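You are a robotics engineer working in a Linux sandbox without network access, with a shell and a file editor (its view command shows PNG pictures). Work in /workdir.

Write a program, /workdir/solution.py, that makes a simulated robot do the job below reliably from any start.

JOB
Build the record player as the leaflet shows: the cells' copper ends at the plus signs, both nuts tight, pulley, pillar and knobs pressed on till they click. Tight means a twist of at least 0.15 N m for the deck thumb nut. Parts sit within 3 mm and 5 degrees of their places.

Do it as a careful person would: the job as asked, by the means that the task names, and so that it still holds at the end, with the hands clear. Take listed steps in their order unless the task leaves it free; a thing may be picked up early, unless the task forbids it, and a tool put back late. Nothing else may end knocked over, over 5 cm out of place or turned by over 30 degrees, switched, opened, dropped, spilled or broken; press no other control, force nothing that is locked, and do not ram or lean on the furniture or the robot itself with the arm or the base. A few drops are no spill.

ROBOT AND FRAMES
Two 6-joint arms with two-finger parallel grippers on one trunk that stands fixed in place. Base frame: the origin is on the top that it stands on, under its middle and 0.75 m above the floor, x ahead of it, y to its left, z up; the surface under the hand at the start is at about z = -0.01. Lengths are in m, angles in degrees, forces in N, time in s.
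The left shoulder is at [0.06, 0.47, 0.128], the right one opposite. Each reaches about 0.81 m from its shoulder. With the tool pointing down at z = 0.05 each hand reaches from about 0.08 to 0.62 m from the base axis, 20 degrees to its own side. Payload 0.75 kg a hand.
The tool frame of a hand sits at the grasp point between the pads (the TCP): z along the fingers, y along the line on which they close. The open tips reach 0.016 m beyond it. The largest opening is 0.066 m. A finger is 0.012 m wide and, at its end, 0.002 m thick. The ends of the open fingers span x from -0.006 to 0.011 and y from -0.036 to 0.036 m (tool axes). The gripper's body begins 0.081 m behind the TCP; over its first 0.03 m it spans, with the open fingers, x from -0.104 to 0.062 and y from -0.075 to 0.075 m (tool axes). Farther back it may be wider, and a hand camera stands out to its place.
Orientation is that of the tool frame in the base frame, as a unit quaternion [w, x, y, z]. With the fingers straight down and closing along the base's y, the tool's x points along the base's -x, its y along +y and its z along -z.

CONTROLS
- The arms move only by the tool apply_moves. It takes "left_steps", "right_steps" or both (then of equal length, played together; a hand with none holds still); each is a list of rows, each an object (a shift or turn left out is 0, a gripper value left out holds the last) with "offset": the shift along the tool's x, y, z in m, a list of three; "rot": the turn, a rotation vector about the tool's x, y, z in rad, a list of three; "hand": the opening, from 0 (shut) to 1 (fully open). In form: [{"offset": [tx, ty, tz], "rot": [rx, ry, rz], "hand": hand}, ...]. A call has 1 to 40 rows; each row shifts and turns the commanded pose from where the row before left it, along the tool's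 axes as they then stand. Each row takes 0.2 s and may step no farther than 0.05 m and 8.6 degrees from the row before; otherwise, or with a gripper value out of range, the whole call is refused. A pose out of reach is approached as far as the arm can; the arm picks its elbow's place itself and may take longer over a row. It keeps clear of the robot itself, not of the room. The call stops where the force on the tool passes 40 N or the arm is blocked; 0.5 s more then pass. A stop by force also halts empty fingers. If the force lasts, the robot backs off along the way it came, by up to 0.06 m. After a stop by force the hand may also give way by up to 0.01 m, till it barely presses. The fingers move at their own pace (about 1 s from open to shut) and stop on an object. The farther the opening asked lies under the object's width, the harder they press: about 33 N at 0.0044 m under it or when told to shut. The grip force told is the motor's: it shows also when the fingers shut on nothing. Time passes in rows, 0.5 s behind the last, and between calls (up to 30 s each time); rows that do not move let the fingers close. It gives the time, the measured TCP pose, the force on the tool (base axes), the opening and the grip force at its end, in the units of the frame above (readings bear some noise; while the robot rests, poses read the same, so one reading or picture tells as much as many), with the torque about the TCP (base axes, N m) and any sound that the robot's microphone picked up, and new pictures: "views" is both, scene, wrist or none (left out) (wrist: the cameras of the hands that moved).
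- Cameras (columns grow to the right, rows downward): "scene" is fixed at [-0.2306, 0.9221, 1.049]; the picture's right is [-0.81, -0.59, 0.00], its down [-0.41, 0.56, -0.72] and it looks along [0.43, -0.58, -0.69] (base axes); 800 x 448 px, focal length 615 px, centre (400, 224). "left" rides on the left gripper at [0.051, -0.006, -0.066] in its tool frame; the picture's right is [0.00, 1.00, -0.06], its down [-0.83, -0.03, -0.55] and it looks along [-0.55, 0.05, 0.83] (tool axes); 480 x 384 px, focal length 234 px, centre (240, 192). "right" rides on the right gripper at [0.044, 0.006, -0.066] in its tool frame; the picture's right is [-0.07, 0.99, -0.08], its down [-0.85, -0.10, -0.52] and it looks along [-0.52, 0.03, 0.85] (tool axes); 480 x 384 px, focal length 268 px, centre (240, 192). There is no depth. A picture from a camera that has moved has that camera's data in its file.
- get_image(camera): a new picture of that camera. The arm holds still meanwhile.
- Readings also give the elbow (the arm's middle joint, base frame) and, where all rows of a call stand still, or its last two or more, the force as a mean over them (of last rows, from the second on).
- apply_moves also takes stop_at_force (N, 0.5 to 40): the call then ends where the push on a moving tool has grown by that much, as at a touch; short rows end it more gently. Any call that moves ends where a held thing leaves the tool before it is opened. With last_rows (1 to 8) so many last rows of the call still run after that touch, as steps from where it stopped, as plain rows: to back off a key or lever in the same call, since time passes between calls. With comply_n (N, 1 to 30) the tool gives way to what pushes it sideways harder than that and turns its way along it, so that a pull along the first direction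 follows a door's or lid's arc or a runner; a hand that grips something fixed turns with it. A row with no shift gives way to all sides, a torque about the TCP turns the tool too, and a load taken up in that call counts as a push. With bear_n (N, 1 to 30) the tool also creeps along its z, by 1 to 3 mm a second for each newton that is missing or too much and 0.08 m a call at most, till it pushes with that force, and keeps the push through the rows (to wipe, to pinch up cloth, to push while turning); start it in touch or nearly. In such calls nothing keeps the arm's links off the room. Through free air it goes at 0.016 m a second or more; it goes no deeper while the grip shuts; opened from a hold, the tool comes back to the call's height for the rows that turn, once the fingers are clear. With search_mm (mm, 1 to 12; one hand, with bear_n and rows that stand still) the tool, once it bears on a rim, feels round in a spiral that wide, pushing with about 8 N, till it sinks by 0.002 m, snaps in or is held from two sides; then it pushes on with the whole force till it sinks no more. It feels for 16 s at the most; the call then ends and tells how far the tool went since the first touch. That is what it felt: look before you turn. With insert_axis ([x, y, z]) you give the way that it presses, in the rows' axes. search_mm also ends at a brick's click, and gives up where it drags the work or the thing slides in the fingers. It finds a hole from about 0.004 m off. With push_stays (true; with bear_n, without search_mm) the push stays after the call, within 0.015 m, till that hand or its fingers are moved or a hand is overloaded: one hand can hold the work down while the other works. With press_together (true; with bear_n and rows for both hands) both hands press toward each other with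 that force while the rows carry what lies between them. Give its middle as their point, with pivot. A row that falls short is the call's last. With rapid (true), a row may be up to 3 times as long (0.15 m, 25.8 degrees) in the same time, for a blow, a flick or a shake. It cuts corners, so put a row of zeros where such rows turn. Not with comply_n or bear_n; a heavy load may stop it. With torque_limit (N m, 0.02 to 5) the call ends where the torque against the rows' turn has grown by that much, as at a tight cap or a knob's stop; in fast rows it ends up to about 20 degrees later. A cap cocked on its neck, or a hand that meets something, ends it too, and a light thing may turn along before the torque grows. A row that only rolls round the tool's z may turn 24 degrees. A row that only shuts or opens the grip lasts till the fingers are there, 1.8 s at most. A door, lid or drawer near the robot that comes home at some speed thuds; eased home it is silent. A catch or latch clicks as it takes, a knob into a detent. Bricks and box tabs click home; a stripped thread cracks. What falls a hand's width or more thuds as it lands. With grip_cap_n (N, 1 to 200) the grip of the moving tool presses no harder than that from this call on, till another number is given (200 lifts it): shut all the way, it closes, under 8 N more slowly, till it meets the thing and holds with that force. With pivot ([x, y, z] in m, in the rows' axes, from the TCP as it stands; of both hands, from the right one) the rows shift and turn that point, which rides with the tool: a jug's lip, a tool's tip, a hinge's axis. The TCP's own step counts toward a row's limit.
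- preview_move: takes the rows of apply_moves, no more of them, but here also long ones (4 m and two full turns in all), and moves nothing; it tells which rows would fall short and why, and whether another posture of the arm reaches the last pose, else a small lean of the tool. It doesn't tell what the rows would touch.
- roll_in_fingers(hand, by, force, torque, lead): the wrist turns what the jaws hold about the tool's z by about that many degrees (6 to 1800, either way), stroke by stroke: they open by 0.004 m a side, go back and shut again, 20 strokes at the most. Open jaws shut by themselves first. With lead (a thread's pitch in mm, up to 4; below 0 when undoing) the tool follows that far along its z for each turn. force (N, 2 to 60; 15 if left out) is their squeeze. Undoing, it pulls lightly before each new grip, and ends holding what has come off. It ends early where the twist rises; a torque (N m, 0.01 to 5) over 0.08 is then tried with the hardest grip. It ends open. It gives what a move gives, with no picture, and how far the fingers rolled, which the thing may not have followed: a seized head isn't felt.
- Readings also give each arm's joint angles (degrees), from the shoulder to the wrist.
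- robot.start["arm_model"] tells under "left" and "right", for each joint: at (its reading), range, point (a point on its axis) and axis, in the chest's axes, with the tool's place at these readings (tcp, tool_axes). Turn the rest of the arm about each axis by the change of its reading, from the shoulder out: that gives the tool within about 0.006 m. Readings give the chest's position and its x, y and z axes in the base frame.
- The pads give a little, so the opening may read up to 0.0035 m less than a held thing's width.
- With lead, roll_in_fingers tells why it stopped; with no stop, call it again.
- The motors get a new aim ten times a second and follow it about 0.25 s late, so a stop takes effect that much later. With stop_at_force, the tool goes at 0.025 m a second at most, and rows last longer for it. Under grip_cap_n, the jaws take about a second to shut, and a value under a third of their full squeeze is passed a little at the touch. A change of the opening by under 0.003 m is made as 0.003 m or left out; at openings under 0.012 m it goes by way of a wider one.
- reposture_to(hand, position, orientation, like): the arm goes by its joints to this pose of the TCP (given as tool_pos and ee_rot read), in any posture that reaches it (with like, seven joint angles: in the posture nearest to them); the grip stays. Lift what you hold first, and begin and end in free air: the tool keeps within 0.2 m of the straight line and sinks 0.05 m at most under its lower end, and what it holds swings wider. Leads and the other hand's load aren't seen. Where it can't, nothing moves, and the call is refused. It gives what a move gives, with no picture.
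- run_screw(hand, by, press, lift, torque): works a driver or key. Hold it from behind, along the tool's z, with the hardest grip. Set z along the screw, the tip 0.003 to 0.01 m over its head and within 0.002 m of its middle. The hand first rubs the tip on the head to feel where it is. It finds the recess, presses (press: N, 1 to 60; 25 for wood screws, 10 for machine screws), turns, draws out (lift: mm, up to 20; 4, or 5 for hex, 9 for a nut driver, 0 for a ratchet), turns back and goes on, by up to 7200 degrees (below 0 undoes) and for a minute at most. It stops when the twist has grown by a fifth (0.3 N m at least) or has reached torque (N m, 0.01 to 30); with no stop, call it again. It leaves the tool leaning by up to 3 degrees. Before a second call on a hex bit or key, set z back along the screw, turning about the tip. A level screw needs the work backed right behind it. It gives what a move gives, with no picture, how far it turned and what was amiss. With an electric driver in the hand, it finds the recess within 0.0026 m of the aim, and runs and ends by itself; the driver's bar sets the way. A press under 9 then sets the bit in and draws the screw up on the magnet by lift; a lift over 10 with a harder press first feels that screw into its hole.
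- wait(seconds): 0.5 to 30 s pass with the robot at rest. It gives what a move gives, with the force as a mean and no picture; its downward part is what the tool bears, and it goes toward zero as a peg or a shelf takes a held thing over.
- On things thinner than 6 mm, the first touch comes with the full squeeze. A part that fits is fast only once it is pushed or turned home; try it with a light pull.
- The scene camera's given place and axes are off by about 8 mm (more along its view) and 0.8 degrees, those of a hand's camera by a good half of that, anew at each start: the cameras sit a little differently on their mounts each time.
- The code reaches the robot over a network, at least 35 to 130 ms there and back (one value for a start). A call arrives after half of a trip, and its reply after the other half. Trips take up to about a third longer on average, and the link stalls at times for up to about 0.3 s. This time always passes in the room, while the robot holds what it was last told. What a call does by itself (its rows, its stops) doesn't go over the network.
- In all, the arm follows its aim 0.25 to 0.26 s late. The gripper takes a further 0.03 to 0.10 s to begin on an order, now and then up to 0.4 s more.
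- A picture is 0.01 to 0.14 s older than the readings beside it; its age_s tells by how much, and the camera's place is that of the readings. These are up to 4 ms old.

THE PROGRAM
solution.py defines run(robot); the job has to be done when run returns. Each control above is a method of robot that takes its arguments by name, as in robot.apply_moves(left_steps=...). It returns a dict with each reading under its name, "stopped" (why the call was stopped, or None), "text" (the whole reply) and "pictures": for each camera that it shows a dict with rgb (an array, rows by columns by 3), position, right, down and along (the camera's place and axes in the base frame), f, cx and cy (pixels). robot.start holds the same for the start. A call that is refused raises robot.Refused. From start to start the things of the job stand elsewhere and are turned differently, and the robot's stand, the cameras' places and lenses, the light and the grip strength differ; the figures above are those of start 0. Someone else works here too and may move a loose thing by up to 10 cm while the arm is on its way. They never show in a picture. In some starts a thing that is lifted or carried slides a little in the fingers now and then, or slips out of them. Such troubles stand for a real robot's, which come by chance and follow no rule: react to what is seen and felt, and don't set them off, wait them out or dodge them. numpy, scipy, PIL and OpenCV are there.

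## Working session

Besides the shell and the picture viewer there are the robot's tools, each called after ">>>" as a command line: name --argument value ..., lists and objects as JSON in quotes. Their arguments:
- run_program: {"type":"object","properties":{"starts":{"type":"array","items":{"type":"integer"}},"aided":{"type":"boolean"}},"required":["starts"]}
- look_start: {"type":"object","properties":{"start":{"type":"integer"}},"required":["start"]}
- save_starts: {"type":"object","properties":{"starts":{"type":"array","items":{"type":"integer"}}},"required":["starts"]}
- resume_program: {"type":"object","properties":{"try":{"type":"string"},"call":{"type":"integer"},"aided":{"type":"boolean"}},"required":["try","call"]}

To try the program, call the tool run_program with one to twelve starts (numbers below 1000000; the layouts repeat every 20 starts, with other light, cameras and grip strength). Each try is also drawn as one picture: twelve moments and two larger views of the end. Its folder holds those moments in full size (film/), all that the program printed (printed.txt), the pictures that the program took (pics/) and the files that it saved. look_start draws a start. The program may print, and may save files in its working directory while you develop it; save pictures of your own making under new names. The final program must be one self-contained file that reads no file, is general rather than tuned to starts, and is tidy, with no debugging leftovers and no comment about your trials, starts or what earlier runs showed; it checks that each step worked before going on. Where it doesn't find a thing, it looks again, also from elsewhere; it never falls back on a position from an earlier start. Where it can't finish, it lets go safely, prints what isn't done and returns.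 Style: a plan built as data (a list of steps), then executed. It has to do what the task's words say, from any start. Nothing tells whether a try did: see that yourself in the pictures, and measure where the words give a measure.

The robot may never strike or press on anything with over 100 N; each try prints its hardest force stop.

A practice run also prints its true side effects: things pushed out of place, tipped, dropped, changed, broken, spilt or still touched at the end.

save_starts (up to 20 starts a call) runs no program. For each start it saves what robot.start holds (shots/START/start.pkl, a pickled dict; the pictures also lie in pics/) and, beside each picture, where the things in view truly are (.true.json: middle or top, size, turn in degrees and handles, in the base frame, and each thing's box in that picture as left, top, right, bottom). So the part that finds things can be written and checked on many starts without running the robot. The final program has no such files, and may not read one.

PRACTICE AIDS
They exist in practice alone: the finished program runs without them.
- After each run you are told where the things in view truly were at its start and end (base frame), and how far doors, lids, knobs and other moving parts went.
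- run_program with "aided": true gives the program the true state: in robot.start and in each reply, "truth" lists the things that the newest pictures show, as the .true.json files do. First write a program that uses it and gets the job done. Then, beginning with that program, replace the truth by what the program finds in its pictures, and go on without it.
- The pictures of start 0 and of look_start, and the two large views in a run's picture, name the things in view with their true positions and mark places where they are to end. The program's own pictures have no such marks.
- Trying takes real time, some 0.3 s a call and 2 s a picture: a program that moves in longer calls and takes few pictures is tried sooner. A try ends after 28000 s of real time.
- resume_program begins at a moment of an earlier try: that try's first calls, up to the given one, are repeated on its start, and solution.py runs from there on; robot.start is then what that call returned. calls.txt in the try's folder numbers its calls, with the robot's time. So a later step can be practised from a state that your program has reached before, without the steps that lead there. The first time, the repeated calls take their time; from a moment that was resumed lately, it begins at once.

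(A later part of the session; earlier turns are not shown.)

```bash
cd /workdir && wc -l src/*.py && cat src/00_head.py src/10_shape.py src/20_kit.py
```

```text
    94 src/00_head.py
   186 src/10_shape.py
   173 src/20_kit.py
   150 src/30_vision.py
   315 src/40_arm.py
   152 src/50_calibrate.py
   220 src/55_find.py
   197 src/58_scene.py
   193 src/60_plan.py
   167 src/70_handle.py
   342 src/80_steps.py
  2189 total
"""Build the record player kit with two soft arms and their hand cameras."""
import copy
import itertools
from contextlib import suppress
from dataclasses import dataclass
from functools import lru_cache

import cv2
import numpy as np
from scipy import ndimage
from scipy.linalg import block_diag
from scipy.spatial.transform import Rotation

MM = 0.001
DEG = np.pi / 180
EX, EY, EZ = np.eye(3)
HANDS = ("left", "right")


# ---------------------------------------------------------------------------
# Poses (4 x 4 matrices) and twists (shift, then rotation vector)
# ---------------------------------------------------------------------------

def norm(v):
    return np.linalg.norm(v, axis=-1)


def unit(v):
    v = np.asarray(v, float)
    return v / np.maximum(norm(v), 1e-12)[..., None]


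def dot(a, b):
    return np.sum(a * b, axis=-1)


def angle(a, b):
    return np.arccos(np.clip(dot(unit(a), unit(b)), -1, 1))


def wrap(a):
    return (a + np.pi) % (2 * np.pi) - np.pi


def heading(v):
    return np.arctan2(v[1], v[0])


def turn(rotvec):
    return cv2.Rodrigues(np.array(rotvec, float))[0]


def rotvec(rotation):
    return Rotation.from_matrix(rotation).as_rotvec()


def swing(a, b):
    """The smallest rotation that takes direction a to direction b."""
    axis = np.cross(a, b)
    if norm(axis) < 1e-9:
        axis = np.cross(a, EX if abs(unit(a)[0]) < 0.9 else EY)
    return turn(unit(axis) * angle(a, b))


def pose(place=(0, 0, 0), rotation=None):
    out = np.eye(4)
    out[:3, 3] = place
    if rotation is not None:
        out[:3, :3] = rotation
    return out


def inverse(frame):
    return pose(-frame[:3, 3] @ frame[:3, :3], frame[:3, :3].T)


def apply(frame, points):
    return np.asarray(points) @ frame[:3, :3].T + frame[:3, 3]


def shifted(frame, shift):
    return pose(frame[:3, 3] + shift, frame[:3, :3])


def turned(frame, rotation, about):
    return pose(about + rotation @ (frame[:3, 3] - about), rotation @ frame[:3, :3])


def from_twist(twist):
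    return pose(twist[:3], turn(twist[3:6]))


def to_twist(frame):
    return np.r_[frame[:3, 3], rotvec(frame[:3, :3])]
# ---------------------------------------------------------------------------
# Shapes: turned and box-like pieces, given in millimetres
# ---------------------------------------------------------------------------

SQUARE = ((1, 1), (-1, 1), (-1, -1), (1, -1))


def crease_weight(paint, other):
    return 1.0 if paint != other else 0.0 if paint == "black" else 0.4


class Shape:
    """A rigid body as edges (for fitting), skin points (for colour) and solids (for hiding and clearance)."""

    def __init__(self, scale=1.0, spacing=2.0):
        self.unit = scale * MM
        self.spacing = spacing
        self.edges = np.zeros((0, 17))   # point, tangent, both faces' normals and widths, rounding, weights
        self.limbs = np.zeros((0, 9))    # point on the axis, axis, radius, slope, side
        self.skin = np.zeros((0, 7))     # point, normal, paint
        self.solids = []                 # centre, axes, half sizes, round

    @property
    def middle(self):
        return (self.skin[:, :3].min(0) + self.skin[:, :3].max(0)) / 2

    def _edge(self, points, tangent, first, second, widths=(99, 99), rounding=0.0, rim=1.0, crease=1.0):
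        """An edge weighs `rim` where only one of its faces is seen and `crease` where both are."""
        style = np.r_[np.r_[widths, rounding] * self.unit, rim, crease]
        columns = [np.broadcast_to(c, points.shape) for c in (points * self.unit, tangent, first, second)]
        self.edges = np.vstack([self.edges, np.hstack(columns + [np.tile(style, (len(points), 1))])])

    def _skin(self, points, normal, paint):
        if paint:
            rows = np.c_[points * self.unit, np.broadcast_to(normal, points.shape),
                         np.full(len(points), list(PAINTS).index(paint))]
            self.skin = np.vstack([self.skin, rows])

    def _steps(self, length, least=1, coarser=1.0):
        count = max(least, int(length / (self.spacing * coarser) + 0.43))
        return (np.arange(count) + 0.5) / count

    def _spokes(self, radius, axis, least=12, coarser=1.0):
        around = 2 * np.pi * self._steps(2 * np.pi * radius, least, coarser)
        return np.c_[np.cos(around), np.sin(around), 0 * around] @ swing(EZ, axis).T

    def solid(self, centre, half, axes=np.eye(3), is_round=False):
        self.solids.append((np.array(centre) * self.unit, axes, np.array(half) * self.unit, is_round))
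        return self

    def line(self, start, end, first=EZ, second=EZ, **style):
        start, end = np.array(start, float), np.array(end, float)
        points = start + np.outer(self._steps(norm(end - start), 2), end - start)
        self._edge(points, unit(end - start), first, second, **style)
        return self

    def polygon(self, corners, **style):
        for start, end in zip(corners, np.roll(corners, -1, axis=0)):
            self.line(start, end, **style)
        return self

    def circle(self, centre, radius, normal=EZ, least=20, **style):
        spokes = self._spokes(radius, normal, least)
        self._edge(centre + radius * spokes, np.cross(normal, spokes), normal, normal, **style)
        return self

    def patch(self, centre, half, paint, coarser=2.0):
        grid = itertools.product(*((2 * self._steps(2 * h, 1, coarser) - 1) * h for h in half), [0])
        self._skin(np.array(list(grid)) + centre, EZ, paint)
        return self

    def lathe(self, profile, at=(0, 0, 0), axis=EZ, rounding=0.0, filled=True):
        """A turned piece. Profile rows are radius, height and the next face's paint; the body is on their left."""
        at, axis = np.array(at, float), np.array(axis, float)
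        corners = np.array([row[:2] for row in profile], float)
        runs = np.diff(corners, axis=0)
        normals = unit(np.c_[runs[:, 1], -runs[:, 0]])
        for i, ((radius, height), before, after) in enumerate(zip(corners[1:-1], normals, normals[1:])):
            spokes = self._spokes(radius, axis)
            bend = before[0] * after[1] - before[1] * after[0]
            self._edge(at + radius * spokes + height * axis, np.cross(axis, spokes),
                       before[0] * spokes + before[1] * axis, after[0] * spokes + after[1] * axis,
                       widths=norm(runs[i:i + 2]) * (1 if bend else 3),
                       rounding=rounding * (bend > 0.9 and before[0] + after[0] > 0),
                       rim=float(bend > 0.01), crease=crease_weight(profile[i][2], profile[i + 1][2]))
        for start, run, normal, row in zip(corners, runs, normals, profile):
            for radius, height in start + np.outer(self._steps(norm(run), 0, 2.0), run):
                spokes = self._spokes(radius, axis, 3, 2.0)
                self._skin(at + radius * spokes + height * axis, normal[0] * spokes + normal[1] * axis, row[2])
            if run[1] < 1.2 or normal[0] < 0.3:
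                continue
            for (radius, height), side in itertools.product(start + np.outer(self._steps(run[1]), run), (1, -1)):
                limb = np.r_[(at + height * axis) * self.unit, axis, radius * self.unit, run[0] / run[1], side]
                self.limbs = np.vstack([self.limbs, limb])
            slices = 1 + int(abs(run[0]) / 3) if filled else 0
            for radius, height in start + np.outer((np.arange(slices) + 0.5) / max(slices, 1), run):
                radius -= abs(run[0]) / slices / 2
                self.solid(at + height * axis, (radius, radius, run[1] / slices / 2), swing(EZ, axis), True)
        return self

    def block(self, low, high, paint=None, rounding=0.0, filled=True):
        low, high = np.array(low, float), np.array(high, float)
        centre, half, axes = (low + high) / 2, abs(high - low) / 2, np.eye(3)
        for i, a, b in itertools.product(range(3), (1, -1), (1, -1)):
            first, second = a * axes[i - 1], b * axes[i - 2]
            middle = centre + (first + second) * half
            self.line(middle - axes[i] * half, middle + axes[i] * half, first, second, rounding=rounding,
                      widths=(2 * half[i - 2], 2 * half[i - 1]), crease=crease_weight(paint, paint))
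        for i, side in itertools.product(range(3), (1, -1)):
            ticks = [[side] if j == i else 2 * self._steps(2 * half[j], 1, 2.0) - 1 for j in range(3)]
            self._skin(centre + np.array(list(itertools.product(*ticks))) * half, side * axes[i], paint)
        return self.solid(centre, half) if filled else self

    def tray(self, centre, half, wall, low, floor, high, paint):
        """Four upright walls round an open rectangle."""
        (x, y), (a, b) = centre, half
        inner = np.array([(x + i * (a - wall), y + j * (b - wall), 0) for i, j in SQUARE])
        outer = np.array([(x + i * a, y + j * b, 0) for i, j in SQUARE])
        style = dict(widths=(wall, high - low), crease=crease_weight(paint, paint))
        self.polygon(inner + floor * EZ)
        for i, out in enumerate((EX, EY, -EX, -EY)):
            self.line(*outer[[i - 1, i]] + high * EZ, EZ, out, **style)
            self.line(*inner[[i - 1, i]] + high * EZ, EZ, -out, **style)
            self.line(*outer[[i - 1, i]] + low * EZ, -EZ, out, rim=0.5)
            self.line(outer[i] + low * EZ, outer[i] + high * EZ, out, np.cross(EZ, out), crease=0.0)
        for side in (1, -1):
            for middle, size in (((x + side * (a - wall / 2), y), (wall / 2, b)),
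                                 ((x, y + side * (b - wall / 2)), (a, wall / 2))):
                self.solid((*middle, (low + high) / 2), (*size, (high - low) / 2))
                self.patch((*middle, high), size, paint)
        return self

    def outline(self, eye, resolution):
        """Points, their shifts by rounding, tangents and weights of the edges as seen from the eye.

        Edges that face away weigh nothing, nor do creases within `resolution` (an angle) of the next edge.
        """
        point, tangent, first, second = (self.edges[:, i:i + 3] for i in (0, 3, 6, 9))
        rounding, as_rim, as_crease = self.edges[:, 14:].T
        ray = unit(eye - point)
        facing = np.c_[dot(first, ray), dot(second, ray)]
        crease = facing.min(1) > 0
        rim = (facing.max(1) > 0.05) & ~crease
        out = unit(np.cross(tangent, ray))
        out = np.where(crease[:, None], unit(first + second), out * np.sign(dot(out, first + second))[:, None])
        inset = rounding[:, None] * (out - first - second)
        apart = (facing * self.edges[:, 12:14]).min(1) > resolution * norm(eye - point)
        weight = rim * as_rim + apart * as_crease * np.where(rounding > 0, 0.6, 1.0)
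        centre, axis = self.limbs[:, :3], self.limbs[:, 3:6]
        radius, slope, side = self.limbs[:, 6:].T
        height = dot(eye - centre, axis)
        across = eye - centre - height[:, None] * axis
        cosine = (radius + slope * height) / np.maximum(norm(across), 1e-9)
        sine = side * np.sqrt(np.clip(1 - cosine ** 2, 0, 1))
        spoke = np.clip(cosine, -1, 1)[:, None] * unit(across) + sine[:, None] * np.cross(axis, unit(across))
        limb_weight = (abs(cosine) < 0.95) * norm(across) / norm(eye - centre)
        return (np.vstack([point, centre + radius[:, None] * spoke]), np.vstack([inset, 0 * spoke]),
                np.vstack([tangent, unit(axis + slope[:, None] * spoke)]), np.r_[weight, limb_weight])

    def hides(self, points, eye):
        """Which of the points lie behind this body, seen from the eye (all in its own frame)."""
        if not self.solids:
            return np.zeros(len(points), bool)
        centre, axes, half, is_round = (np.array(column) for column in zip(*self.solids))
        start = (points - centre[:, None]) @ axes
        ray = (eye - centre[:, None]) @ axes - start + 1e-12
        half = half[:, None] - 0.35 * MM
        a, b = (-half - start) / ray, (half - start) / ray
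        enter, leave = np.maximum(np.minimum(a, b).max(-1), 0), np.minimum(np.maximum(a, b).min(-1), 1)
        start, ray = start[..., :2], ray[..., :2]
        nearest = np.clip(-dot(start, ray) / dot(ray, ray), enter, leave)
        beside = is_round[:, None] & (norm(start + nearest[..., None] * ray) > half[..., 0])
        return ((enter < leave) & ~beside).any(0)

    def distance(self, points):
        """Signed distance from points in this body's frame to its solids; far ones get a lower bound."""
        radius = max(norm(centre) + norm(half) for centre, _, half, _ in self.solids)
        distance = norm(points) - radius
        near = distance < 0.06
        nearest, points = np.inf, points[near]
        for centre, axes, half, is_round in self.solids:
            local = abs((points - centre) @ axes)
            gap = np.c_[norm(local[:, :2]), local[:, 2]] - half[1:] if is_round else local - half
            nearest = np.minimum(nearest, norm(np.maximum(gap, 0)) + np.minimum(gap.max(-1), 0))
        distance[near] = nearest
        return distance
# ---------------------------------------------------------------------------
# The kit at its nominal size (mm); the deck's axes are the case's when it is on
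# ---------------------------------------------------------------------------

# Colours against the board's grey: log red/green, log blue/green and log brightness; means, then spreads.
PAINTS = {
    "grey": ((0.0, 0.0, 0.0), (0.05, 0.05, 0.25)),
    "cream": ((0.06, -0.15, 0.55), (0.05, 0.06, 0.2)),
    "wood": ((0.43, -0.42, -0.1), (0.08, 0.12, 0.3)),
    "pine": ((0.29, -0.47, -0.3), (0.08, 0.1, 0.4)),
    "black": ((0.05, -0.06, -1.0), (0.06, 0.09, 0.4)),
    "dark": ((0.03, -0.03, -0.75), (0.05, 0.06, 0.3)),
    "steel": ((0.05, -0.06, 0.2), (0.06, 0.08, 0.45)),
    "brass": ((0.27, -0.85, -0.3), (0.08, 0.22, 0.35)),
    "copper": ((0.58, -0.62, -0.5), (0.12, 0.2, 0.35)),
    "brown": ((0.28, -0.18, -0.65), (0.09, 0.1, 0.35)),
    "red": ((0.82, -0.07, -0.35), (0.24, 0.13, 0.35)),
    "teal": ((-0.53, -0.02, -0.25), (0.14, 0.08, 0.35)),
    "blue": ((-0.11, 0.28, -1.0), (0.1, 0.14, 0.45)),
}

FLOOR, RIM, DECK_TOP, DECK_THICKNESS = 10, 45, 50.4, 4
BOARD_HALF, BOARD_THICKNESS = (430, 180), 12
STUDS = ((122, -82), (-122, 82))
HOLDERS = ((-60, 36), (-60, -36))
KNOB_SHAFTS = ((36, -80), (76, -80))
MOTOR_AXIS, SPEAKER_AXIS, PILLAR_AXIS, IDLER_AXIS, PLATTER_AXIS = (61.5, 65.8), (70, -20), (108, 55), (37.5, 65.8), (-35, 5)
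ARM_REST, TUBE_HEIGHT = (108, -12.2), 9


def build_board(shape):
    shape.spacing = 15
    return shape.block((*np.negative(BOARD_HALF), -BOARD_THICKNESS), (*BOARD_HALF, 0), "grey")


def build_case(shape):
    shape.spacing = 5
    shape.tray((0, 0), (140, 100), 8, 3.6, FLOOR, RIM, "wood").solid((0, 0, FLOOR / 2), (132, 92, FLOOR / 2))
    shape.spacing = 3
    for x, y in HOLDERS:
        shape.tray((x, y), (29.6, 16.9), 3.4, FLOOR, FLOOR, 20.3, "black")
        for sign, paint in ((42, "red"), (-42, "black")):
            shape.polygon([(x + sign + 9 * i, y + 9 * j, FLOOR) for i, j in SQUARE])
            for i, j in SQUARE:
                shape.patch((x + sign + 5.5 * i, y + 5.5 * j, FLOOR), (2, 2), paint, 0.6)
    for x, y in STUDS:
        shape.block((x - 10, y - 10, FLOOR), (x + 10, y + 10, RIM), "pine")
        shape.lathe([(3, RIM, "steel"), (3, 63, "steel"), (0, 63, None)], (x, y, 0), rounding=1)
    for axis, outer, inner, top in ((MOTOR_AXIS, 18.3, 15.5, 18), (SPEAKER_AXIS, 17.6, 14.2, 16)):
        shape.lathe([(outer + 5, FLOOR, None), (outer, FLOOR, "black"), (outer, top, "black"), (inner, top, "black"),
                     (inner, FLOOR, None), (0, FLOOR, None)], (*axis, 0), filled=False)
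    return shape


def build_deck(shape):
    shape.spacing = 6
    shape.block((-140, -100, -DECK_THICKNESS), (140, 100, 0), "cream")
    shape.spacing = 2
    for axis, radius in ((STUDS[0], 3.3), (STUDS[1], 3.3), (MOTOR_AXIS, 6.4), (PILLAR_AXIS, 4.9)):
        shape.circle((*axis, 0), radius)
    shape.lathe([(15, 0, None), (11.7, 0, "steel"), (11.7, 15.5, "steel"), (0, 15.5, None)], (*PLATTER_AXIS, 0),
                rounding=2)
    for axis, collar, top in ((IDLER_AXIS, 4.8, 14.4), (KNOB_SHAFTS[0], 2.9, 11.8), (KNOB_SHAFTS[1], 2.9, 11.8)):
        shape.lathe([(9, 0, None), (5.9, 0, "steel"), (5.9, collar, "steel"), (2.9, collar, "steel"),
                     (2.9, top, "steel"), (0, top, None)], (*axis, 0), rounding=0.5)
    x, y = ARM_REST
    shape.block((x - 7.5, y - 3.55, 0), (x + 7.5, y + 3.55, 20.8), "black")
    for side in (1, -1):
        shape.block((x + 4.5 * side, y - 3.55, 20.8), (x + 7.5 * side, y + 3.55, 29), "black")
    return shape


def build_tone_arm(shape):
    shape.lathe([(0, 0, "steel"), (9, 0, "steel"), (9, 18, "steel"), (0, 18, None)], rounding=0.5)
    shape.lathe([(3, -91, "steel"), (3, -8.5, None)], (0, 0, TUBE_HEIGHT), EY)
    shape.lathe([(4, 8.5, "steel"), (4, 16, "steel"), (2.9, 16, "steel"), (2.9, 34.4, "steel"), (0, 34.4, None)],
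                (0, 0, TUBE_HEIGHT), EY, rounding=0.4)
    return shape.block((-7.5, -113.6, 1), (7.5, -91, 13.3), "red", rounding=0.6)


def turned_from(*profile, rounding=0.6):
    return lambda shape: shape.lathe(profile, rounding=rounding)


def ring(radius, height, bore, paint):
    return turned_from((0, 0, None), (bore, 0, paint), (radius, 0, paint), (radius, height, paint),
                       (bore, height, None), (0, height, None))


@dataclass(frozen=True)
class Hold:
    """A portion of a part that the fingers can take across its axis."""
    middle: tuple
    width: float
    bite: float                 # how far the fingertips reach beyond the middle
    axis: tuple = (0, 0, 1)
    one_way: bool = False       # the fingers close along the portion's x only
    spare: bool = False         # good only for taking the part out of a tight spot


def around_or_by_ends(low, high, width, bite):
    middle = (0, 0, (low + high) / 2)
    return (Hold(middle, width, bite), Hold(middle, high - low, 4, (1, 0, 0), one_way=True, spare=True),
            Hold(middle, width, bite - 4, spare=True))


@dataclass(frozen=True)
class Kind:
    name: str
    build: object
    holds: tuple = ()
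    paint: str = None           # the colour that gives it away
    mark: tuple = None          # the middle and the radius of that colour
    tilts: tuple = (0,)         # the ways it may lie: turns about its y axis, in degrees
    rests: tuple = (0,)         # the tilts at which it may be set down
    nods: tuple = ()            # more ways it may lie: turns about its x axis
    is_round: bool = True       # the same all round its z axis
    two_way: bool = False       # the same upside down
    rim: tuple = None           # the radius and the height of a circle that shows from above
    kilos: float = 0.0


BOARD = Kind("board", build_board)
CASE = Kind("case", build_case)
DECK = Kind("deck", build_deck, (Hold((*PLATTER_AXIS, 8), 23.4, 5.3, one_way=True),), is_round=False, kilos=0.2)
SPEAKER = Kind(
    "speaker",
    turned_from((0, 0, "steel"), (14, 0, "steel"), (14, 17, "steel"), (26, 17, "steel"), (26, 27, "steel"),
                (23, 27, "dark"), (23, 28, "dark"), (0, 28, None), rounding=1.0),
    (Hold((0, 0, 22), 52, 8),), "dark", (0, 0, 24, 20), (0, 25, 57, 180), (0, 57), rim=(25, 27), kilos=0.06)
MOTOR = Kind(
    "motor",
    turned_from((0, 0, "steel"), (14.8, 0, "steel"), (14.8, 11.2, "blue"), (14.8, 21, "steel"), (14.8, 30, "steel"),
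                (5, 30, "steel"), (5, 44, "steel"), (2, 44, "steel"), (2, 53, "steel"), (0, 53, None), rounding=1.0),
    (Hold((0, 0, 21), 30, 7), Hold((0, 0, 21), 30, 3, spare=True)), "blue", (0, 0, 16, 24), (0, 25, 90), (0, 90),
    rim=(15, 30), kilos=0.06)
CELL = Kind(
    "cell",
    turned_from((0, -25, "teal"), (12.8, -25, "teal"), (12.8, 9.2, "copper"), (12.8, 24, "copper"), (0, 24, None),
                rounding=1.2),
    around_or_by_ends(-25, 25, 26, 6), "teal", (0, 0, -8, 14), (70, 90, 110, 0, 180), (90,), kilos=0.06)
NUT = Kind("nut", ring(12.1, 12, 2.8, "brass"), around_or_by_ends(0, 12, 25, 3.5), "brass", (0, 0, 7, 12),
           (0, 28, 55, 90), (0, 25), two_way=True, rim=(12, 11))
PULLEY = Kind("pulley", ring(6.9, 12, 1.9, "brass"), around_or_by_ends(0, 12, 14, 3.5), "brass", (0, 0, 7, 7),
              (0, 40, 90), (0, 20, 90), two_way=True)
WEIGHT = Kind("counterweight", ring(8.85, 13.8, 3.05, "brass"), around_or_by_ends(0, 13.8, 18, 4.4), "brass",
              (0, 0, 7, 9), (0, 67, 90), (0, 90), two_way=True)
KNOB = Kind(
    "knob",
    turned_from((0, 0, None), (3, 0, "brown"), (10.8, 0, "brown"), (10.8, 16, "brown"), (0, 16, None), rounding=1.6),
    around_or_by_ends(0, 16, 22, 5.5), "brown", (0, 0, 9, 11), (0, 28, 55, 90, 180), (0, 90), rim=(10.5, 15))
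IDLER = Kind(
    "idler",
    turned_from((0, 0, "red"), (15.9, 0, "red"), (15.9, 9, "red"), (11.2, 9, "steel"), (11.2, 9.8, "steel"),
                (2.7, 9.8, None), (0, 9.8, None), rounding=0.5),
    (Hold((0, 0, 5), 32, 2.5),), "red", (0, 0, 7, 20), (0, 25, 90, 180), (0, 90))
PILLAR = Kind(
    "pillar",
    turned_from((0, 0, "steel"), (4.3, 0, "steel"), (4.3, 10, "dark"), (10.9, 10, "dark"), (10.9, 26, "dark"),
                (2.8, 26, "steel"), (2.8, 40, "steel"), (0, 40, None)),
    (Hold((0, 0, 18), 22, 5.3), Hold((0, 0, 18), 22, 2.2, spare=True)), "dark", (0, 0, 18, 11), (0, 75, 90, 105), (90,))
PLATTER = Kind(
    "platter",
    turned_from((0, 0, "steel"), (77.9, 0, "steel"), (77.9, 8.5, "steel"), (73.8, 8.5, "dark"), (73.8, 10, "dark"),
                (18.6, 10, "steel"), (18.6, 22, "steel"), (2.5, 22, "steel"), (2.5, 25, "steel"), (0, 25, None),
                rounding=1.2),
    (Hold((0, 0, 16), 38, 3.4),), "dark", (0, 0, 10, 75), (0, 8), rim=(76, 9), kilos=0.25)
TONE_ARM = Kind("tone arm", build_tone_arm,
                (Hold((0, 0, 9), 18, 6, one_way=True), Hold((0, -35, TUBE_HEIGHT), 6, 4, (0, 1, 0), spare=True)),
                "red", (0, -102, 8, 10), (0, 90, -90), (0, 25, -25, 90), (-8, -4, 4, 8), is_round=False)
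STAND = Kind("pillar's stand", lambda shape: shape.block((-12, -12, 0), (12, 12, 12), "cream").circle((0, 0, 12), 5.5),
             (), "cream", (0, 0, 9, 13), is_round=False)
KINDS = (SPEAKER, MOTOR, CELL, NUT, PULLEY, WEIGHT, KNOB, IDLER, PILLAR, PLATTER, TONE_ARM, STAND)
```

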